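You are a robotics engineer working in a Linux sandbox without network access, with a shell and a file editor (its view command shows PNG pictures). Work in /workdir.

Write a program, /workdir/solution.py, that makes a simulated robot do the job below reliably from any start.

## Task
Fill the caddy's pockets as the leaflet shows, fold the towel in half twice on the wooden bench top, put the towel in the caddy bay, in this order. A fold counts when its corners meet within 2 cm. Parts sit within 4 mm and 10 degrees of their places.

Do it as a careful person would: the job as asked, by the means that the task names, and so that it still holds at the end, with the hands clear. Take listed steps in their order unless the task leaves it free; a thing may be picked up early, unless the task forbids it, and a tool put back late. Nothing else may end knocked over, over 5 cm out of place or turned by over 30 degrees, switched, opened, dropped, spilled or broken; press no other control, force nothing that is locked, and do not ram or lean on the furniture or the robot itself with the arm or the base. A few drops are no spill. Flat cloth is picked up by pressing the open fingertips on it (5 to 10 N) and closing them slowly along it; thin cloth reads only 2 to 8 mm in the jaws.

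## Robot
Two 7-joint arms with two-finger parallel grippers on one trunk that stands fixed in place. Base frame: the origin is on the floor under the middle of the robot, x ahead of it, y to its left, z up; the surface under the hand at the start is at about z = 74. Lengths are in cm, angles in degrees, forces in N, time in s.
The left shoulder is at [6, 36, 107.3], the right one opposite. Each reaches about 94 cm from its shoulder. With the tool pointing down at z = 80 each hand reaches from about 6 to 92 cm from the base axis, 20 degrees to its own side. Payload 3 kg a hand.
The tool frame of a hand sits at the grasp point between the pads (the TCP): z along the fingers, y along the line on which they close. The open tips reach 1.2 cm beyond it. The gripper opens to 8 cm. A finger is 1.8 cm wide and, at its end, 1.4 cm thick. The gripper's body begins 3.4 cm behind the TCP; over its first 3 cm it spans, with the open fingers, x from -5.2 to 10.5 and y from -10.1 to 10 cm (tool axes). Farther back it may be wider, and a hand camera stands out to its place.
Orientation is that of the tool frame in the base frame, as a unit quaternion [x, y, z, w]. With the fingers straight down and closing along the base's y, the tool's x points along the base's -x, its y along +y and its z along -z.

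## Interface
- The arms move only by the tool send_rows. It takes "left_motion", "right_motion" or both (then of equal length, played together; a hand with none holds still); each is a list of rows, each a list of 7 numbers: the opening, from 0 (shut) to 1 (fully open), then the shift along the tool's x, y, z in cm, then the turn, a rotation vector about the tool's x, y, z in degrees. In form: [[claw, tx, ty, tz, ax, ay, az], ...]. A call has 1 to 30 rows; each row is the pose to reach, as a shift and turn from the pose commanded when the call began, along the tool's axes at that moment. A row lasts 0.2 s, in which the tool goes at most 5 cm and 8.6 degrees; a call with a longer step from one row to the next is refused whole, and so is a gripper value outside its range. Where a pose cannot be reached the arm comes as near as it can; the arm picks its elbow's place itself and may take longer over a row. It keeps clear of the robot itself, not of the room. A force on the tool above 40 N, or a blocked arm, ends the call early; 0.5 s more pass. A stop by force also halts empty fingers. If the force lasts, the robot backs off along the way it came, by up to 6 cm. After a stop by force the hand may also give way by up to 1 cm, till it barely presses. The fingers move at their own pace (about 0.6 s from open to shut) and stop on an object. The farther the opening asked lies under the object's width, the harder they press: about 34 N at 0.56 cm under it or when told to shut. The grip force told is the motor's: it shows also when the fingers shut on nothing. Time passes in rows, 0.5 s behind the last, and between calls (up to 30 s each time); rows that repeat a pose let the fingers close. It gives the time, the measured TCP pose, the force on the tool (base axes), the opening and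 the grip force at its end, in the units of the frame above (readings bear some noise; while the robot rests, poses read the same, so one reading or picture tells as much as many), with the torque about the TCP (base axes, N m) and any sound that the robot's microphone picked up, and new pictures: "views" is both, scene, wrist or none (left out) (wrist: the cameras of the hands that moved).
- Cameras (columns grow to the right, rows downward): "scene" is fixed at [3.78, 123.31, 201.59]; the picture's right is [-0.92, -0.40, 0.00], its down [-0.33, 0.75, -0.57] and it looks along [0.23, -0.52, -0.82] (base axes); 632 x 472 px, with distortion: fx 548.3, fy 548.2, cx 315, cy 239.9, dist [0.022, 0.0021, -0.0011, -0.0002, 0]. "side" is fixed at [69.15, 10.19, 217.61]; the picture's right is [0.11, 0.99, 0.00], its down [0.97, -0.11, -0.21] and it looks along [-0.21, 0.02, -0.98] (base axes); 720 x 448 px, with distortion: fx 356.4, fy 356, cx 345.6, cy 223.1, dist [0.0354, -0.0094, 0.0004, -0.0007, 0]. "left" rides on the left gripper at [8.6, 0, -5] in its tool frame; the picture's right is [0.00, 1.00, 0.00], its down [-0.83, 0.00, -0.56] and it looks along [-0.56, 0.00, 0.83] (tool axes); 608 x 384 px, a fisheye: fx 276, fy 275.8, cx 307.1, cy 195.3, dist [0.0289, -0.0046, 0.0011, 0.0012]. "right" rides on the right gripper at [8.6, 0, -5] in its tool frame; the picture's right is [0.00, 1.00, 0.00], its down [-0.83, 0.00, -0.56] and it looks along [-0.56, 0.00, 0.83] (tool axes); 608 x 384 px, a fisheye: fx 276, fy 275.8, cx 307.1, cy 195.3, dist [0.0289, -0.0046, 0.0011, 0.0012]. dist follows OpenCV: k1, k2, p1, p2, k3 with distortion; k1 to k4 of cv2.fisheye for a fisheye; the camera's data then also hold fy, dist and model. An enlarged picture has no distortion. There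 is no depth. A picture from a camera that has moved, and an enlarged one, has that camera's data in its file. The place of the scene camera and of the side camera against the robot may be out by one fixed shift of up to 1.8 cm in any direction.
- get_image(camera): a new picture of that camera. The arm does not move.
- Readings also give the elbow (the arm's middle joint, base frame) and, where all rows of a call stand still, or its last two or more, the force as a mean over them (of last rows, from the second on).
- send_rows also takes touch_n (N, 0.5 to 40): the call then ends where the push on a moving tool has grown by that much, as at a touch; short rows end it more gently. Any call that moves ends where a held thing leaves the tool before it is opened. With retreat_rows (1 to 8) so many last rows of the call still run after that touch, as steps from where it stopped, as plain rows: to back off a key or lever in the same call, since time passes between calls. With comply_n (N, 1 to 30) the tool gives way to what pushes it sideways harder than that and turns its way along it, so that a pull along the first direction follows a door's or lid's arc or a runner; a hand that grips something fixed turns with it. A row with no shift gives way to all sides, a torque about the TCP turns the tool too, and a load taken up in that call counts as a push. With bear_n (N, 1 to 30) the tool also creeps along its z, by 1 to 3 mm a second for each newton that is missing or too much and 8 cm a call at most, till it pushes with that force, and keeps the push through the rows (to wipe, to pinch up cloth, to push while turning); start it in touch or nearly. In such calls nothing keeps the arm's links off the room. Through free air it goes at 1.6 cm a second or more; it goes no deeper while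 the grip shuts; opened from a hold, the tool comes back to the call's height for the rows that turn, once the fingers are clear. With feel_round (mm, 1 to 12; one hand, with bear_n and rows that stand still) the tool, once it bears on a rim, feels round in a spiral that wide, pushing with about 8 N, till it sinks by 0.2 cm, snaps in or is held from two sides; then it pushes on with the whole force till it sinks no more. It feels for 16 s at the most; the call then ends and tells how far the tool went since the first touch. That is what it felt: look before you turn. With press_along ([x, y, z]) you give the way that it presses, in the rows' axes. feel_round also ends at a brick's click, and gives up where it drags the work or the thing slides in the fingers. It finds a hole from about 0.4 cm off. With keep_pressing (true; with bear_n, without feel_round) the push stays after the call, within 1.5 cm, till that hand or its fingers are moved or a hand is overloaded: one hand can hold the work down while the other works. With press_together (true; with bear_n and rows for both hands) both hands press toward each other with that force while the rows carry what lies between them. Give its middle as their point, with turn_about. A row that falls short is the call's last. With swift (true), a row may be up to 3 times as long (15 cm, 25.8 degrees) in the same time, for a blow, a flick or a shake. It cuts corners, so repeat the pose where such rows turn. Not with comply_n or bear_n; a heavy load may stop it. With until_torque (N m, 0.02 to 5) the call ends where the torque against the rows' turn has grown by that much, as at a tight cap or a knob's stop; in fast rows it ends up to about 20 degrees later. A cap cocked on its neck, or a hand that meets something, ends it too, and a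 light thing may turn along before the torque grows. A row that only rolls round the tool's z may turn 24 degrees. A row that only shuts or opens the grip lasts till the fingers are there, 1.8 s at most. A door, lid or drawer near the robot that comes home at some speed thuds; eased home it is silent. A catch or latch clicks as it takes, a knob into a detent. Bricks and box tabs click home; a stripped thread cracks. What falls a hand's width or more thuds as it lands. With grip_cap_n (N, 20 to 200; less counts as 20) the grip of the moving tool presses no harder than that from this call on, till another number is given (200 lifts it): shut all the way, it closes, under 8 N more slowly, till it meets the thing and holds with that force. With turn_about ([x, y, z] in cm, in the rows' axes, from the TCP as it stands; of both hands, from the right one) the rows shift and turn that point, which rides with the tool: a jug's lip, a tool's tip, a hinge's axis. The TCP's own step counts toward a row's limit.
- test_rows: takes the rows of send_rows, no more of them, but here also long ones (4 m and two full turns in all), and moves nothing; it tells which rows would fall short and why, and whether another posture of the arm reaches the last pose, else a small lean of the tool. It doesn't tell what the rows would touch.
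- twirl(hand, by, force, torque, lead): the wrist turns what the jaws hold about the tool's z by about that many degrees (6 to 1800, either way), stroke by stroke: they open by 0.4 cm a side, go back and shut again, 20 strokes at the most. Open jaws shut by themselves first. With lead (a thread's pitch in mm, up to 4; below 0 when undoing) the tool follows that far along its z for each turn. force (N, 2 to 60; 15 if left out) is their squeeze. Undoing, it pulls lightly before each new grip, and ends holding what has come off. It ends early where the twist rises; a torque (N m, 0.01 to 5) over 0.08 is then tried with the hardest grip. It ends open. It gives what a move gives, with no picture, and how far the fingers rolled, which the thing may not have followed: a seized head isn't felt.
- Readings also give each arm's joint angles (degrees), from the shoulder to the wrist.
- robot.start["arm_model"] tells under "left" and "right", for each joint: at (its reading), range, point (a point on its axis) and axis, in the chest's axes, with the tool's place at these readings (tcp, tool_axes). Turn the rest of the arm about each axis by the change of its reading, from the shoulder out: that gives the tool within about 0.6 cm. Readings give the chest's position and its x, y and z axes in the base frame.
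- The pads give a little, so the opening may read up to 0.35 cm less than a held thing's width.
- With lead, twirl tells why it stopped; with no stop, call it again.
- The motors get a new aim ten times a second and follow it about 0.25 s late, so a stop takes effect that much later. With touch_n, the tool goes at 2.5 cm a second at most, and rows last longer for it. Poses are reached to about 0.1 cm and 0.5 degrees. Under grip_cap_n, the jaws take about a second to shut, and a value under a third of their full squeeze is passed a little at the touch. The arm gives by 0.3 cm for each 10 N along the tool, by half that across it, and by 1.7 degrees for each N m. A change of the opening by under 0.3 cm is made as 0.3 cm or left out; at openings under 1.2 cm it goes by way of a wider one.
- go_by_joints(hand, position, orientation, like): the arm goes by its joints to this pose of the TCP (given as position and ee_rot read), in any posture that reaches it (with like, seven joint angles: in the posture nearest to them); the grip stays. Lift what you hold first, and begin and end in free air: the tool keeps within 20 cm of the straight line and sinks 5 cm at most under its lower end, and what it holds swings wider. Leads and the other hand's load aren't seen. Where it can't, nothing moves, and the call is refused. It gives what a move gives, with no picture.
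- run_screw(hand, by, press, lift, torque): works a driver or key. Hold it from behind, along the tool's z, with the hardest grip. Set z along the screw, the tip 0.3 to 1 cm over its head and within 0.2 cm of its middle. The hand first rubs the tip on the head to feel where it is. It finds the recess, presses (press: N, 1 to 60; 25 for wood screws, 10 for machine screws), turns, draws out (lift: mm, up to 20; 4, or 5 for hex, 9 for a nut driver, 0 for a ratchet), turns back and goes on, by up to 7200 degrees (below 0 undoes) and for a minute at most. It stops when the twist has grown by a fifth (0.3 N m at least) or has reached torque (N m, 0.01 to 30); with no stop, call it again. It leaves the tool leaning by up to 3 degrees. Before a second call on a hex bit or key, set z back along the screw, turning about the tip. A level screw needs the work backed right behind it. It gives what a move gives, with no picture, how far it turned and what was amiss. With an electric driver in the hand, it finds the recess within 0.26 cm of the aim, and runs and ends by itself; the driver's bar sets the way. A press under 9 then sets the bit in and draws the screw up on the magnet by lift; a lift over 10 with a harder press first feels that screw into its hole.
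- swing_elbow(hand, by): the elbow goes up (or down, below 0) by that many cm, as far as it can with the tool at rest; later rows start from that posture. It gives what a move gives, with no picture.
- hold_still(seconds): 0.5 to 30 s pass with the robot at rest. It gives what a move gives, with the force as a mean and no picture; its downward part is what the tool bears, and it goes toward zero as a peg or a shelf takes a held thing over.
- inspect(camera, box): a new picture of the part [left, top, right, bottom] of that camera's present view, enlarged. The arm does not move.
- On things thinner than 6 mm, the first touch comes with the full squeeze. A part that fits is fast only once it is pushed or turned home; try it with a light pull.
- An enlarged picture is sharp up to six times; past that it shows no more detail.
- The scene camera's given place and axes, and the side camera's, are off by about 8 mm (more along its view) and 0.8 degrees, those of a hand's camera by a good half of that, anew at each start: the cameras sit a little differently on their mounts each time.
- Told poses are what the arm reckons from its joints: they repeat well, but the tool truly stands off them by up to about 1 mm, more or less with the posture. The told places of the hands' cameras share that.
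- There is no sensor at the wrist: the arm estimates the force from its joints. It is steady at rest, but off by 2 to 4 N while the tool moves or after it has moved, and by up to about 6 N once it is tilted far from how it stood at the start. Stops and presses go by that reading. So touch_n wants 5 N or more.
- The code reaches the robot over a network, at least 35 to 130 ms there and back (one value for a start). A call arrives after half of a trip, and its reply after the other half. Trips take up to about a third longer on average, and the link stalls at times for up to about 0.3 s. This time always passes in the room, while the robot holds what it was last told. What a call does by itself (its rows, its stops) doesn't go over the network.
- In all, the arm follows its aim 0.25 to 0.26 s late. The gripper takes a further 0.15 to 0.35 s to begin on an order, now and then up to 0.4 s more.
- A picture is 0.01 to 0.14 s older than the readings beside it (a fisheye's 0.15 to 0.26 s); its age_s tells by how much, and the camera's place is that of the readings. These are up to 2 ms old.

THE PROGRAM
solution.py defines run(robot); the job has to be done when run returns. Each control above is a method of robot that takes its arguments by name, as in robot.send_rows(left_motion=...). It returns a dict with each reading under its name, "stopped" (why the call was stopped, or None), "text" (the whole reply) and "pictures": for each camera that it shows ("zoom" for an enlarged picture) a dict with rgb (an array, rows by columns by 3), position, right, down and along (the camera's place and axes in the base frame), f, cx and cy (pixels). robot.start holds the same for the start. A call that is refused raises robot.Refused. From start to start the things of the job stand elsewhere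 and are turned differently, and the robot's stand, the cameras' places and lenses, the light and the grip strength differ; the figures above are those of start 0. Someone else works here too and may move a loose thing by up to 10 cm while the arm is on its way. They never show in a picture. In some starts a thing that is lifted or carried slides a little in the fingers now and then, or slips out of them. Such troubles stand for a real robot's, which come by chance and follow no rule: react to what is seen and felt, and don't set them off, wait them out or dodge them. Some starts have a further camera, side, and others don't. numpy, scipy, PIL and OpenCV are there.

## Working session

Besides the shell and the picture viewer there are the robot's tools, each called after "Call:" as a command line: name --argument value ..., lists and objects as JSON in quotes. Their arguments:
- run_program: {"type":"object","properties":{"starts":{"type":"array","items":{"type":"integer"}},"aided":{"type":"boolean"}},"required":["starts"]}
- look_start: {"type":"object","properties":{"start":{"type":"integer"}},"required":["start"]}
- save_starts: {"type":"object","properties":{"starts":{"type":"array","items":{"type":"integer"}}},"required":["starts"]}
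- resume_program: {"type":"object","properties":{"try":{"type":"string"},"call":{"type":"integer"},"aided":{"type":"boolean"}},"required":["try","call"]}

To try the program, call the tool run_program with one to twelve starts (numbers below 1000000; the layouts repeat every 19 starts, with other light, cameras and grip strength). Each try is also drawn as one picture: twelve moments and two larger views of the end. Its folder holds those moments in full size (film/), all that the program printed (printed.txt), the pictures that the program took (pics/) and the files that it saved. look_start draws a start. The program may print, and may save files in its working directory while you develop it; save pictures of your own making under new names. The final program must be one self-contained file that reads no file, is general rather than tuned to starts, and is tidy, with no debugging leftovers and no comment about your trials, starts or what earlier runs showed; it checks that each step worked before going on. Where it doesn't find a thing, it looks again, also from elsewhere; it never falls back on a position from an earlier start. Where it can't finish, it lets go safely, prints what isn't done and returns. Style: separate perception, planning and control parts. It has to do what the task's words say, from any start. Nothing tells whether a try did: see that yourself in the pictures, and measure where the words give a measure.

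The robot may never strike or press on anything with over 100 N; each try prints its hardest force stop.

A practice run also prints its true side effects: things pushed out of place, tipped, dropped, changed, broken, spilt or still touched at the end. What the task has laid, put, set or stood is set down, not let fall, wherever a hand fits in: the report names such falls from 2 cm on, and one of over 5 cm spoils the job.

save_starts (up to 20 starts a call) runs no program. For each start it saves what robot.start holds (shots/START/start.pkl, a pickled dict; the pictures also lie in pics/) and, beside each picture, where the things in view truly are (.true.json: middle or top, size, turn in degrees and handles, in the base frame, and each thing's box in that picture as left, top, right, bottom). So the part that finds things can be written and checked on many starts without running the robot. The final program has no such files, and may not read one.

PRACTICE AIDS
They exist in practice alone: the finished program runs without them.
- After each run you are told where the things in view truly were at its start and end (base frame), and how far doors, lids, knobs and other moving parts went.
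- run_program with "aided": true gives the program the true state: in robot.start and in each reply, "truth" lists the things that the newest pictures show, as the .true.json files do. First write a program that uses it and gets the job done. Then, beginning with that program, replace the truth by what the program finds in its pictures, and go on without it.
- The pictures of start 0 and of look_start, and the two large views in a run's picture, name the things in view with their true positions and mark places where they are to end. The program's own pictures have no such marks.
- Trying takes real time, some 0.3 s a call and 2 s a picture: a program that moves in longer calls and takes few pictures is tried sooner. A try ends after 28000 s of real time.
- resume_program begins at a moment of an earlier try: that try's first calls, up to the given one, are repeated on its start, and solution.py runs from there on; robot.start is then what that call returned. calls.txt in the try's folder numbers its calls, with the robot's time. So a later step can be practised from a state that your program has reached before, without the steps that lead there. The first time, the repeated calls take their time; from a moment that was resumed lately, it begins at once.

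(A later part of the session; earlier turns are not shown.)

Call:
run_program --starts '[1073,1092,1065,1066,1071,1074,1075,1076,1078,1079,1080,1081]' --aided true

```text
start 1073: the program ran to its end; ended at 1083 s after 645 calls; force stops 1, the hardest at 40 N; side effects: none; picture: runs/103_start1073/film.png
truly, at the start (base frame, cm): spare servo middle [42.7, -3.2, 77.2], turned -90.0 degrees; grease pot middle [53.1, -3.2, 77.6], turned -90.0 degrees; fuse case middle [38.1, -3.2, 77.3], turned -90.0 degrees; spare motor middle [47.7, -3.2, 78.5], turned -90.0 degrees; purple cell middle [54.4, 3.9, 77.5], turned 73.0 degrees; purple cell middle [49.1, -11.2, 75.0], turned -1.0 degrees; battery pack middle [68.1, -12.8, 75.0], turned -156.0 degrees; towel middle [52.2, 48.5, 76.1], its own corners [[57.4, 46.6, 74.1], [57.3, 59.9, 77.2], [48.6, 55.7, 74.1], [42.9, 38.4, 74.1]], 27% lying open; wooden bench top top [67.5, 47.0, 74.0], turned 90.0 degrees; caddy bay top [50.5, 23.0, 74.6], turned -90.0 degrees; spares board middle [50.5, -3.2, 75.2], turned -90.0 degrees; pit caddy middle [50.5, 19.0, 75.5], turned -90.0 degrees; pit kit leaflet middle [79.4, 30.6, 87.3], turned -93.0 degrees
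truly, at the end (base frame, cm): spare servo middle [38.0, 9.1, 76.7], turned -89.0 degrees; grease pot middle [42.8, 9.1, 77.1], turned -127.0 degrees; fuse case middle [47.8, 9.0, 76.8], turned -89.0 degrees; spare motor middle [53.1, 9.2, 78.0], turned -93.0 degrees; purple cell middle [58.3, 11.1, 78.1], turned 24.0 degrees; purple cell middle [58.2, 7.1, 78.1], turned -15.0 degrees; battery pack middle [63.0, 9.2, 78.2], turned -89.0 degrees; towel middle [54.1, 49.2, 75.0], its own corners [[38.9, 42.4, 74.1], [57.5, 27.0, 78.2], [43.2, 58.2, 74.1], [58.4, 67.1, 76.0]], 50% lying open; wooden bench top top [67.5, 47.0, 74.0], turned 90.0 degrees; caddy bay top [50.5, 23.0, 74.6], turned -90.0 degrees; spares board middle [50.5, -3.2, 75.2], turned -90.0 degrees; folded team t-shirt middle [48.9, 87.7, 77.1], turned -89.0 degrees; pit caddy middle [50.5, 19.1, 75.5], turned -90.0 degrees; folded team t-shirt middle [49.8, 88.2, 75.0], turned -91.0 degrees; processor module middle [57.1, -42.8, 76.4], turned -90.0 degrees; cube relay middle [62.7, -41.1, 76.9], turned -90.0 degrees
Stopped: time cap.
Not done: the towel does not lie neatly folded in the bay.

start 1092: the program ran to its end; ended at 1058 s after 620 calls; force stops 0; side effects: none; picture: runs/103_start1092/film.png
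truly, at the start (base frame, cm): spare servo middle [42.7, -3.2, 77.2], turned -90.0 degrees; grease pot middle [53.1, -3.2, 77.6], turned -90.0 degrees; fuse case middle [38.1, -3.2, 77.3], turned -90.0 degrees; spare motor middle [47.7, -3.2, 78.5], turned -90.0 degrees; purple cell middle [54.4, 3.9, 77.5], turned 73.0 degrees; purple cell middle [49.1, -11.2, 75.0], turned -1.0 degrees; battery pack middle [68.1, -12.8, 75.0], turned -156.0 degrees; towel middle [52.3, 48.5, 76.1], its own corners [[57.5, 46.5, 74.1], [57.4, 59.9, 77.2], [48.6, 55.7, 74.1], [42.9, 38.4, 74.1]], 27% lying open; wooden bench top top [67.5, 47.0, 74.0], turned 90.0 degrees; caddy bay top [50.5, 23.0, 74.6], turned -90.0 degrees; spares board middle [50.5, -3.2, 75.2], turned -90.0 degrees; pit caddy middle [50.5, 19.0, 75.5], turned -90.0 degrees; pit kit leaflet middle [79.4, 30.6, 87.3], turned -93.0 degrees
truly, at the end (base frame, cm): spare servo middle [37.9, 9.1, 76.7], turned -90.0 degrees; grease pot middle [42.7, 9.0, 77.1], turned -132.0 degrees; fuse case middle [47.8, 9.1, 76.8], turned -90.0 degrees; spare motor middle [53.0, 9.1, 78.0], turned -92.0 degrees; purple cell middle [58.2, 11.0, 78.1], turned 18.0 degrees; purple cell middle [58.3, 7.1, 78.1], turned -23.0 degrees; battery pack middle [62.9, 9.0, 78.2], turned -90.0 degrees; towel middle [56.0, 48.8, 74.9], its own corners [[57.2, 25.9, 76.3], [43.4, 41.8, 76.1], [59.1, 70.4, 74.4], [48.4, 54.9, 74.1]], 43% lying open; wooden bench top top [67.5, 47.0, 74.0], turned 90.0 degrees; caddy bay top [50.5, 23.0, 74.6], turned -90.0 degrees; pit caddy middle [50.5, 19.0, 75.5], turned -90.0 degrees; pit kit leaflet middle [79.4, 30.6, 87.3], turned -93.0 degrees; team t-shirt middle [78.5, 70.8, 76.6], its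 own corners (two of the hem, then the upper outer ends) [[84.0, 73.1, 74.6], [81.4, 68.4, 74.2], [77.6, 74.2, 74.1], [78.7, 56.2, 74.7]], the middle of its top edge [74.5, 67.0, 74.2], 20% lying open; folded team t-shirt middle [49.0, 87.7, 77.1], turned -89.0 degrees; folded team t-shirt middle [49.8, 88.2, 75.0], turned -91.0 degrees; spares board middle [50.5, -3.2, 75.2], turned -90.0 degrees
Stopped: time cap.
Not done: the towel does not lie neatly folded in the bay.

start 1065: the program ran to its end; ended at 1130 s after 596 calls; force stops 0; side effects: none; picture: runs/103_start1065/film.png
truly, at the start (base frame, cm): spare servo middle [42.7, -13.2, 77.2], turned -90.0 degrees; grease pot middle [53.1, -13.2, 77.6], turned -90.0 degrees; fuse case middle [33.2, -6.3, 75.1], turned 42.0 degrees; spare motor middle [47.6, -10.3, 78.5], turned -105.0 degrees; purple cell middle [62.9, -11.0, 78.6], turned -90.0 degrees; purple cell middle [62.9, -15.4, 78.6], turned -90.0 degrees; battery pack middle [58.0, -13.2, 78.7], turned -90.0 degrees; towel middle [54.8, 45.4, 75.9], its own corners [[59.0, 45.1, 74.1], [61.9, 56.2, 74.1], [54.7, 58.2, 74.1], [41.8, 39.1, 74.1]], 31% lying open; wooden bench top top [67.5, 37.0, 74.0], turned 90.0 degrees; caddy bay top [50.5, 13.0, 74.6], turned -90.0 degrees; spares board middle [50.5, -13.2, 75.2], turned -90.0 degrees; pit caddy middle [50.5, 9.0, 75.5], turned -90.0 degrees; pit kit leaflet middle [79.9, 22.0, 87.3], turned -86.0 degrees; team t-shirt middle [78.5, 60.8, 76.6], its own corners (two of the hem, then the upper outer ends) [[84.0, 63.1, 74.6], [81.4, 58.5, 74.2], [77.6, 64.2, 74.1], [78.6, 46.2, 74.7]], the middle of its top edge [74.5, 57.0, 74.2], 20% lying open; folded team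 t-shirt middle [48.9, 77.7, 77.1], turned -89.0 degrees
truly, at the end (base frame, cm): spare servo middle [38.0, -0.8, 76.7], turned -90.0 degrees; grease pot middle [42.7, -0.8, 77.1], turned -145.0 degrees; fuse case middle [47.8, -0.9, 76.8], turned -89.0 degrees; spare motor middle [53.1, -0.8, 78.0], turned -90.0 degrees; purple cell middle [58.3, 1.0, 78.1], turned -161.0 degrees; purple cell middle [58.3, -2.9, 78.1], turned -69.0 degrees; battery pack middle [63.0, -0.9, 78.2], turned -91.0 degrees; towel middle [37.3, 58.2, 74.3], its own corners [[28.0, 64.9, 74.8], [29.1, 62.9, 74.8], [28.5, 64.1, 72.8], [28.6, 64.6, 72.9]], 26% lying open; wooden bench top top [67.5, 37.0, 74.0], turned 90.0 degrees; caddy bay top [50.6, 13.1, 74.6], turned -91.0 degrees; folded team t-shirt middle [48.9, 77.7, 77.1], turned -89.0 degrees; folded team t-shirt middle [49.8, 78.2, 75.0], turned -91.0 degrees; spares board middle [50.5, -13.2, 75.2], turned -90.0 degrees; pit caddy middle [50.6, 9.1, 75.5], turned -91.0 degrees; team t-shirt middle [78.5, 60.8, 76.6], its own corners (two of the hem, then the upper outer ends) [[84.0, 63.1, 74.6], [81.4, 58.5, 74.2], [77.6, 64.2, 74.1], [78.6, 46.2, 74.7]], the middle of its top edge [74.5, 57.0, 74.2], 20% lying open; processor module middle [57.1, -52.8, 76.4], turned -90.0 degrees
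Stopped: time cap.
Not done: the towel does not lie neatly folded in the bay.

start 1066: the program ran to its end; ended at 1110 s after 592 calls; force stops 0; side effects: none; picture: runs/103_start1066/film.png
truly, at the start (base frame, cm): spare servo middle [44.0, -21.7, 75.0], turned -19.0 degrees; grease pot middle [56.8, -9.5, 77.6], turned 35.0 degrees; fuse case middle [36.4, -13.7, 77.3], turned 28.0 degrees; spare motor middle [47.7, -13.2, 78.5], turned -90.0 degrees; purple cell middle [62.9, -11.0, 78.6], turned -90.0 degrees; purple cell middle [62.9, -15.4, 78.6], turned -90.0 degrees; battery pack middle [54.8, -17.6, 78.7], turned -174.0 degrees; towel middle [52.2, 44.3, 75.9], its own corners [[57.2, 44.0, 74.1], [56.6, 54.1, 74.1], [54.0, 54.0, 74.1], [40.0, 39.6, 74.1]], 32% lying open; wooden bench top top [67.5, 37.0, 74.0], turned 90.0 degrees; caddy bay top [50.5, 13.0, 74.6], turned -90.0 degrees; pit kit leaflet middle [79.1, 20.9, 87.3], turned -94.0 degrees; spares board middle [50.5, -13.2, 75.2], turned -90.0 degrees; pit caddy middle [50.5, 9.0, 75.5], turned -90.0 degrees; team t-shirt middle [78.5, 60.8, 76.6], its own corners (two of the hem, then the upper outer ends) [[84.0, 63.1, 74.6], [81.4, 58.5, 74.2], [77.6, 64.2, 74.1], [78.6, 46.2, 74.7]], the middle of its top edge [74.5, 57.0, 74.2], 20% lying open; cube relay middle [62.7, -51.1, 76.9], turned -90.0 degrees; driver module middle [68.3, -51.3, 76.6], turned -90.0 degrees
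truly, at the end (base frame, cm): spare servo middle [38.0, -0.7, 76.7], turned -91.0 degrees; grease pot middle [42.8, -0.7, 77.1], turned -148.0 degrees; fuse case middle [47.8, -0.9, 76.8], turned -90.0 degrees; spare motor middle [53.2, -0.9, 78.0], turned -139.0 degrees; purple cell middle [58.3, 1.0, 78.1], turned -173.0 degrees; purple cell middle [58.3, -2.9, 78.1], turned -40.0 degrees; battery pack middle [63.1, -0.9, 78.2], turned -91.0 degrees; towel middle [50.6, 12.3, 75.0], its own corners [[60.3, 6.7, 74.7], [60.8, 7.8, 74.8], [61.4, 7.8, 75.4], [60.7, 7.5, 75.5]], 27% lying open; wooden bench top top [67.5, 37.0, 74.0], turned 90.0 degrees; caddy bay top [50.8, 13.1, 74.6], turned -91.0 degrees; pit caddy middle [50.7, 9.2, 75.5], turned -91.0 degrees; spares board middle [50.5, -13.3, 75.2], turned -91.0 degrees; pit kit leaflet middle [79.1, 20.9, 87.3], turned -94.0 degrees; processor module middle [57.1, -52.8, 76.4], turned -90.0 degrees; cube relay middle [62.7, -51.1, 76.9], turned -90.0 degrees
Stopped: time cap.
Not done: the cell is not in its pocket; the towel does not lie neatly folded in the bay.

start 1071: the program ran to its end; ended at 1461 s after 727 calls; force stops 1, the hardest at 40 N; side effects: none; picture: runs/103_start1071/film.png
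truly, at the start (base frame, cm): spare servo middle [42.7, -13.2, 77.2], turned -90.0 degrees; grease pot middle [53.1, -13.2, 77.6], turned -90.0 degrees; fuse case middle [32.6, -18.9, 75.1], turned 84.0 degrees; spare motor middle [36.4, -9.1, 78.5], turned 101.0 degrees; purple cell middle [62.9, -11.0, 78.6], turned -90.0 degrees; purple cell middle [67.8, -24.7, 75.0], turned 66.0 degrees; battery pack middle [59.1, -13.4, 78.7], turned -90.0 degrees; towel middle [51.6, 42.7, 75.9], its own corners [[55.8, 40.5, 74.1], [55.6, 52.7, 74.1], [52.4, 51.8, 74.1], [40.9, 37.0, 74.1]], 29% lying open; wooden bench top top [67.5, 37.0, 74.0], turned 90.0 degrees; caddy bay top [50.5, 13.0, 74.6], turned -90.0 degrees; spares board middle [50.5, -13.2, 75.2], turned -90.0 degrees; pit caddy middle [50.5, 9.0, 75.5], turned -90.0 degrees; pit kit leaflet middle [81.6, 22.0, 87.3], turned -81.0 degrees
truly, at the end (base frame, cm): spare servo middle [37.9, -0.9, 76.7], turned -90.0 degrees; grease pot middle [42.9, -0.9, 77.1], turned -137.0 degrees; fuse case middle [47.9, -0.9, 76.8], turned -89.0 degrees; spare motor middle [36.4, -9.1, 78.5], turned 101.0 degrees; purple cell middle [58.3, 1.0, 78.1], turned 175.0 degrees; purple cell middle [58.2, -3.0, 78.1], turned 53.0 degrees; battery pack middle [62.9, -0.9, 78.2], turned -90.0 degrees; towel middle [49.9, 12.9, 75.0], its own corners [[59.5, 6.9, 74.7], [60.1, 8.5, 75.1], [60.3, 7.7, 75.1], [58.6, 7.8, 77.1]], 27% lying open; wooden bench top top [67.5, 37.0, 74.0], turned 90.0 degrees; caddy bay top [50.5, 13.0, 74.6], turned -90.0 degrees; pit caddy middle [50.5, 9.0, 75.5], turned -90.0 degrees; spares board middle [50.5, -13.2, 75.2], turned -90.0 degrees; pit kit leaflet middle [81.6, 22.0, 87.3],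 turned -81.0 degrees; processor module middle [57.2, -52.8, 76.4], turned -90.0 degrees; cube relay middle [62.8, -51.2, 76.9], turned -90.0 degrees
Not done: the motor is not in its pocket.

start 1074: the program ran to its end; ended at 773 s after 406 calls; force stops 0; side effects: none; picture: runs/103_start1074/film.png
truly, at the start (base frame, cm): spare servo middle [43.5, -20.9, 75.0], turned 11.0 degrees; grease pot middle [55.8, -21.7, 75.6], turned -1.0 degrees; fuse case middle [36.2, -15.5, 77.3], turned 76.0 degrees; spare motor middle [47.7, -13.2, 78.5], turned -90.0 degrees; purple cell middle [51.6, -6.1, 77.5], turned -112.0 degrees; purple cell middle [62.9, -15.4, 78.6], turned -90.0 degrees; battery pack middle [58.0, -13.2, 78.7], turned -90.0 degrees; towel middle [47.7, 41.5, 76.1], its own corners [[51.8, 41.7, 74.1], [51.9, 52.9, 74.1], [53.8, 45.0, 77.9], [45.4, 34.4, 75.9]], 24% lying open; wooden bench top top [67.5, 37.0, 74.0], turned 90.0 degrees; caddy bay top [50.5, 13.0, 74.6], turned -90.0 degrees; spares board middle [50.5, -13.2, 75.2], turned -90.0 degrees; pit caddy middle [50.5, 9.0, 75.5], turned -90.0 degrees
truly, at the end (base frame, cm): spare servo middle [37.9, -0.8, 76.7], turned -91.0 degrees; grease pot middle [42.8, -0.9, 77.1], turned -130.0 degrees; fuse case middle [47.7, -0.9, 76.8], turned -89.0 degrees; spare motor middle [53.1, -0.7, 78.0], turned -130.0 degrees; purple cell middle [58.3, -2.7, 78.1], turned -111.0 degrees; purple cell middle [58.2, 1.3, 78.1], turned -91.0 degrees; battery pack middle [63.0, -0.6, 78.2], turned -90.0 degrees; towel middle [49.7, 12.9, 75.0], its own corners [[59.0, 7.0, 74.8], [59.8, 7.9, 75.1], [59.7, 7.7, 75.1], [59.2, 7.3, 76.2]], 27% lying open; wooden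 bench top top [67.5, 37.0, 74.0], turned 90.0 degrees; caddy bay top [50.4, 13.2, 74.6], turned -90.0 degrees; pit caddy middle [50.4, 9.2, 75.5], turned -90.0 degrees; spares board middle [50.5, -13.2, 75.2], turned -90.0 degrees; pit kit leaflet middle [83.2, 22.3, 87.3], turned -98.0 degrees; processor module middle [57.1, -52.8, 76.4], turned -90.0 degrees; cube relay middle [62.7, -51.2, 76.9], turned -90.0 degrees
Done.

start 1075: the program ran to its end; ended at 1676 s after 727 calls; force stops 0; side effects: none; picture: runs/103_start1075/film.png
truly, at the start (base frame, cm): spare servo middle [42.5, -15.3, 77.2], turned -111.0 degrees; grease pot middle [53.1, -13.2, 77.6], turned -90.0 degrees; fuse case middle [36.4, -11.2, 77.3], turned 123.0 degrees; spare motor middle [49.6, -23.7, 75.8], turned 175.0 degrees; purple cell middle [62.9, -11.0, 78.6], turned -90.0 degrees; purple cell middle [48.1, -9.1, 78.6], turned -145.0 degrees; battery pack middle [58.0, -13.2, 78.7], turned -90.0 degrees; towel middle [52.4, 38.2, 76.0], its own corners [[57.0, 38.3, 74.1], [63.3, 45.3, 76.3], [51.5, 47.0, 76.0], [42.2, 31.0, 74.1]], 28% lying open; wooden bench top top [67.5, 37.0, 74.0], turned 90.0 degrees; caddy bay top [50.5, 13.0, 74.6], turned -90.0 degrees; spares board middle [50.5, -13.2, 75.2], turned -90.0 degrees; pit caddy middle [50.5, 9.0, 75.5], turned -90.0 degrees; pit kit leaflet middle [79.0, 23.9, 87.3], turned -86.0 degrees
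truly, at the end (base frame, cm): spare servo middle [37.9, -0.6, 76.7], turned -91.0 degrees; grease pot middle [42.9, -0.8, 77.1], turned -114.0 degrees; fuse case middle [47.9, -0.9, 76.8], turned -91.0 degrees; spare motor middle [53.0, -0.9, 78.0], turned 28.0 degrees; purple cell middle [58.2, -3.1, 78.1], turned -136.0 degrees; purple cell middle [58.3, 0.9, 78.1], turned 146.0 degrees; battery pack middle [63.0, -1.1, 78.2], turned -91.0 degrees; towel middle [50.1, 12.7, 75.0], its own corners [[59.6, 7.4, 75.4], [60.0, 8.1, 75.4], [59.7, 6.5, 74.9], [59.7, 6.3, 74.7]], 27% lying open; wooden bench top top [67.5, 37.0, 74.0], turned 90.0 degrees; caddy bay top [50.8, 13.0, 74.6], turned -91.0 degrees; pit caddy middle [50.7, 9.1, 75.5], turned -91.0 degrees; pit kit leaflet middle [79.0, 23.9, 87.3], turned -86.0 degrees; spares board middle [50.5, -13.2, 75.2], turned -90.0 degrees; processor module middle [57.1, -52.8, 76.4], turned -90.0 degrees; cube relay middle [62.7, -51.1, 76.9], turned -90.0 degrees
Not done: the motor is not in its pocket.

start 1076: the program ran to its end; ended at 861 s after 467 calls; force stops 0; side effects: none; picture: runs/103_start1076/film.png
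truly, at the start (base frame, cm): spare servo middle [39.8, -6.8, 76.4], turned -180.0 degrees; grease pot middle [53.1, -13.2, 77.6], turned -90.0 degrees; fuse case middle [35.8, -16.2, 77.3], turned 150.0 degrees; spare motor middle [42.5, -14.8, 78.5], turned -131.0 degrees; purple cell middle [62.9, -11.0, 78.6], turned -90.0 degrees; purple cell middle [62.9, -15.4, 78.6], turned -90.0 degrees; battery pack middle [58.0, -13.2, 78.7], turned -90.0 degrees; towel middle [48.8, 39.6, 76.0], its own corners [[53.9, 40.0, 74.1], [57.4, 47.2, 76.4], [52.7, 42.4, 78.2], [37.4, 31.2, 74.1]], 25% lying open; wooden bench top top [67.5, 37.0, 74.0], turned 90.0 degrees; caddy bay top [50.5, 13.0, 74.6], turned -90.0 degrees; spares board middle [50.5, -13.2, 75.2], turned -90.0 degrees; pit caddy middle [50.5, 9.0, 75.5], turned -90.0 degrees; cube relay middle [62.7, -51.1, 76.9], turned -90.0 degrees; driver module middle [68.3, -51.3, 76.6], turned -90.0 degrees; green fuse middle [73.9, -50.7, 76.7], turned -90.0 degrees; processor module middle [57.1, -52.8, 76.4], turned -90.0 degrees
truly, at the end (base frame, cm): spare servo middle [38.0, -1.0, 76.7], turned -90.0 degrees; grease pot middle [42.7, -1.0, 77.1], turned -134.0 degrees; fuse case middle [47.9, -0.9, 76.8], turned -90.0 degrees; spare motor middle [53.1, -1.0, 78.0], turned -177.0 degrees; purple cell middle [58.3, 0.9, 78.1], turned -138.0 degrees; purple cell middle [58.2, -2.9, 78.1], turned -73.0 degrees; battery pack middle [63.0, -1.0, 78.2], turned -90.0 degrees; towel middle [48.9, 12.8, 75.0], its own corners [[58.8, 7.3, 74.9], [58.5, 6.8, 74.9], [58.5, 7.7, 76.5], [58.8, 8.1, 75.9]], 27% lying open; wooden bench top top [67.5, 37.0, 74.0], turned 90.0 degrees; caddy bay top [50.5, 12.9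, 74.6], turned -90.0 degrees; pit caddy middle [50.5, 9.0, 75.5], turned -90.0 degrees; pit kit leaflet middle [79.9, 21.7, 87.3], turned -88.0 degrees; spares board middle [50.5, -13.2, 75.2], turned -90.0 degrees; processor module middle [57.1, -52.8, 76.4], turned -90.0 degrees; cube relay middle [62.7, -51.1, 76.9], turned -90.0 degrees
Done.

start 1078: the program ran to its end; ended at 703 s after 378 calls; force stops 1, the hardest at 40 N; side effects: none; picture: runs/103_start1078/film.png
truly, at the start (base frame, cm): spare servo middle [42.7, -23.8, 77.2], turned -91.0 degrees; grease pot middle [53.1, -23.9, 77.6], turned -91.0 degrees; fuse case middle [36.7, -25.1, 77.3], turned -69.0 degrees; spare motor middle [47.7, -23.9, 78.5], turned -91.0 degrees; purple cell middle [62.9, -21.8, 78.6], turned -91.0 degrees; purple cell middle [50.7, -16.5, 77.2], turned -118.0 degrees; battery pack middle [58.0, -24.0, 78.7], turned -91.0 degrees; towel middle [57.0, 34.0, 75.8], its own corners [[62.0, 33.4, 74.1], [65.2, 42.5, 77.4], [55.6, 47.2, 74.1], [43.9, 26.7, 74.1]], 31% lying open; wooden bench top top [67.5, 27.0, 74.0], turned 90.0 degrees; caddy bay top [50.5, 3.0, 74.6], turned -90.0 degrees; spares board middle [50.5, -23.9, 75.2], turned -91.0 degrees; pit caddy middle [50.5, -0.9, 75.5], turned -90.0 degrees; pit kit leaflet middle [84.4, 12.9, 87.3], turned -86.0 degrees
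truly, at the end (base frame, cm): spare servo middle [38.0, -10.9, 76.7], turned -90.0 degrees; grease pot middle [42.8, -10.9, 77.1], turned -123.0 degrees; fuse case middle [47.8, -10.9, 76.8], turned -90.0 degrees; spare motor middle [53.1, -10.8, 78.0], turned -77.0 degrees; purple cell middle [58.3, -8.9, 78.1], turned -98.0 degrees; purple cell middle [58.2, -12.8, 78.1], turned -131.0 degrees; battery pack middle [63.0, -10.8, 78.2], turned -90.0 degrees; towel middle [50.2, 3.0, 75.0], its own corners [[60.4, -2.0, 75.0], [60.2, -2.4, 75.8], [59.4, -3.0, 74.9], [60.4, -1.8, 74.9]], 26% lying open; wooden bench top top [67.5, 27.0, 74.0], turned 90.0 degrees; caddy bay top [50.5, 3.1, 74.6], turned -90.0 degrees; pit caddy middle [50.5, -0.9, 75.5], turned -90.0 degrees; spares board middle [50.5, -23.9, 75.2], turned -91.0 degrees; pit kit leaflet middle [84.4, 12.9, 87.3], turned -86.0 degrees; processor module middle [57.1, -62.8, 76.4], turned -90.0 degrees; cube relay middle [62.7, -61.1, 76.9], turned -90.0 degrees
Done.

start 1079: the program ran to its end; ended at 652 s after 345 calls; force stops 1, the hardest at 40 N; side effects: none; picture: runs/103_start1079/film.png
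truly, at the start (base frame, cm): spare servo middle [42.0, -15.2, 77.2], turned 78.0 degrees; grease pot middle [53.1, -13.2, 77.6], turned -90.0 degrees; fuse case middle [35.4, -19.8, 76.8], turned -119.0 degrees; spare motor middle [47.7, -13.2, 78.5], turned -90.0 degrees; purple cell middle [37.4, -9.1, 78.6], turned -129.0 degrees; purple cell middle [62.9, -15.4, 78.6], turned -90.0 degrees; battery pack middle [58.0, -13.2, 78.7], turned -90.0 degrees; towel middle [54.5, 44.0, 76.0], its own corners [[58.8, 44.0, 74.1], [58.8, 53.7, 77.3], [55.2, 56.3, 74.1], [43.0, 34.9, 74.1]], 31% lying open; wooden bench top top [67.5, 37.0, 74.0], turned 90.0 degrees; caddy bay top [50.5, 13.0, 74.6], turned -90.0 degrees; spares board middle [50.5, -13.2, 75.2], turned -90.0 degrees; pit caddy middle [50.5, 9.0, 75.5], turned -90.0 degrees; pit kit leaflet middle [83.6, 21.6, 87.3], turned -94.0 degrees
truly, at the end (base frame, cm): spare servo middle [38.0, -1.0, 76.7], turned -91.0 degrees; grease pot middle [42.7, -1.0, 77.1], turned -114.0 degrees; fuse case middle [47.7, -1.0, 76.8], turned -90.0 degrees; spare motor middle [53.1, -1.0, 78.0], turned -90.0 degrees; purple cell middle [58.2, -2.8, 78.1], turned -120.0 degrees; purple cell middle [58.2, 1.0, 78.1], turned -118.0 degrees; battery pack middle [62.9, -1.0, 78.2], turned -90.0 degrees; towel middle [50.0, 13.0, 75.0], its own corners [[60.4, 7.7, 75.7], [60.0, 7.4, 75.7], [59.4, 7.2, 75.0], [59.9, 8.2, 75.4]], 27% lying open; wooden bench top top [67.5, 37.0, 74.0], turned 90.0 degrees; caddy bay top [50.5, 13.0, 74.6], turned -90.0 degrees; pit caddy middle [50.5, 9.0, 75.5], turned -90.0 degrees; spares board middle [50.5, -13.2, 75.2], turned -90.0 degrees; pit kit leaflet middle [83.6, 21.6,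 87.3], turned -94.0 degrees; processor module middle [57.1, -52.8, 76.4], turned -90.0 degrees; cube relay middle [62.7, -51.1, 76.9], turned -90.0 degrees
Done.

start 1080: the program ran to its end; ended at 815 s after 422 calls; force stops 1, the hardest at 40 N; side effects: none; picture: runs/103_start1080/film.png
truly, at the start (base frame, cm): spare servo middle [42.7, -13.2, 77.2], turned -90.0 degrees; grease pot middle [53.1, -13.2, 77.6], turned -90.0 degrees; fuse case middle [36.6, -11.4, 77.3], turned 65.0 degrees; spare motor middle [47.1, -15.7, 78.5], turned 93.0 degrees; purple cell middle [62.9, -11.0, 78.6], turned -90.0 degrees; purple cell middle [55.2, -21.2, 75.0], turned 0.0 degrees; battery pack middle [53.0, -9.0, 78.7], turned -176.0 degrees; towel middle [46.1, 39.3, 76.0], its own corners [[50.5, 39.7, 74.1], [49.5, 50.4, 74.1], [42.8, 51.4, 74.1], [37.3, 29.9, 74.2]], 28% lying open; wooden bench top top [67.5, 37.0, 74.0], turned 90.0 degrees; caddy bay top [50.5, 12.9, 74.6], turned -90.0 degrees; spares board middle [50.5, -13.2, 75.2], turned -90.0 degrees; pit caddy middle [50.5, 9.0, 75.5], turned -90.0 degrees; pit kit leaflet middle [81.2, 23.5, 87.3], turned -86.0 degrees
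truly, at the end (base frame, cm): spare servo middle [38.0, -0.9, 76.7], turned -90.0 degrees; grease pot middle [42.7, -1.1, 77.1], turned -135.0 degrees; fuse case middle [47.7, -1.0, 76.8], turned -89.0 degrees; spare motor middle [53.1, -1.0, 78.0], turned 103.0 degrees; purple cell middle [58.3, 0.9, 78.1], turned -107.0 degrees; purple cell middle [58.2, -3.0, 78.1], turned -79.0 degrees; battery pack middle [63.0, -0.9, 78.2], turned -89.0 degrees; towel middle [49.8, 13.3, 74.9], its own corners [[59.8, 7.4, 75.4], [59.1, 7.1, 74.7], [59.5, 7.7, 76.1], [59.8, 8.3, 75.2]], 27% lying open; wooden bench top top [67.5, 37.0, 74.0], turned 90.0 degrees; caddy bay top [50.5, 12.9, 74.6], turned -90.0 degrees; pit caddy middle [50.5, 9.0, 75.5], turned -90.0 degrees; spares board middle [50.5, -13.2, 75.2], turned -90.0 degrees; pit kit leaflet middle [81.2, 23.5, 87.3], turned -86.0 degrees; processor module middle [57.1, -52.8, 76.4], turned -90.0 degrees; cube relay middle [62.7, -51.2, 76.9], turned -90.0 degrees
Done.

start 1081: the program ran to its end; ended at 2954 s after 1378 calls; force stops 31, the hardest at 60 N; side effects: cb relay0 tipped; shirt pile was pushed out of place; cb relay0 was pushed out of place; picture: runs/103_start1081/film.png
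truly, at the start (base frame, cm): spare servo middle [42.7, -13.2, 77.2], turned -90.0 degrees; grease pot middle [53.1, -13.2, 77.6], turned -90.0 degrees; fuse case middle [36.0, -10.1, 77.3], turned -146.0 degrees; spare motor middle [52.4, -23.9, 75.8], turned 178.0 degrees; purple cell middle [47.0, -12.0, 78.6], turned -175.0 degrees; purple cell middle [47.8, -21.5, 75.1], turned 1.0 degrees; battery pack middle [58.0, -13.2, 78.7], turned -90.0 degrees; towel middle [46.0, 39.5, 76.1], its own corners [[50.2, 39.2, 74.1], [50.5, 51.5, 74.1], [50.0, 38.8, 79.5], [38.3, 29.1, 74.1]], 26% lying open; wooden bench top top [67.5, 37.0, 74.0], turned 90.0 degrees; caddy bay top [50.5, 12.9, 74.6], turned -90.0 degrees; pit caddy middle [50.5, 9.0, 75.5], turned -90.0 degrees; spares board middle [50.5, -13.2, 75.2], turned -90.0 degrees; pit kit leaflet middle [78.4, 23.4, 87.3], turned -90.0 degrees
truly, at the end (base frame, cm): spare servo middle [26.0, 21.9, 76.7], turned -114.0 degrees; grease pot middle [30.4, 19.7, 77.1], turned 16.0 degrees; fuse case middle [34.9, 17.6, 76.8], turned -115.0 degrees; spare motor middle [49.2, -32.0, 77.4], turned 16.0 degrees; purple cell middle [45.3, 15.0, 78.1], turned 145.0 degrees; purple cell middle [43.6, 11.5, 78.1], turned 154.0 degrees; battery pack middle [48.6, 11.2, 78.2], turned -115.0 degrees; towel middle [47.3, 65.2, 76.3], its own corners [[53.7, 68.7, 79.0], [48.2, 80.3, 77.8], [43.1, 51.2, 74.3], [45.5, 54.1, 74.1]], 32% lying open; wooden bench top top [67.5, 37.0, 74.0], turned 90.0 degrees; caddy bay top [43.3, 29.2, 74.6], turned -115.0 degrees; folded team t-shirt middle [58.2, 72.2, 75.0], turned -93.0 degrees; folded team t-shirt middle [63.4, 72.5, 77.1], turned -99.0 degrees; cube relay middle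 [39.5, 15.3, 77.0], turned -54.0 degrees; spares board middle [50.4, -14.1, 75.2], turned -94.0 degrees; pit caddy middle [41.6, 25.6, 75.5], turned -115.0 degrees; team t-shirt middle [78.8, 60.4, 76.6], its own corners (two of the hem, then the upper outer ends) [[84.1, 63.1, 74.5], [81.5, 58.4, 74.2], [77.7, 64.1, 74.1], [78.8, 46.1, 74.7]], the middle of its top edge [74.8, 56.8, 74.2], 20% lying open
Stopped: time cap.
Not done: the motor is not in its pocket; the towel does not lie neatly folded in the bay.
```

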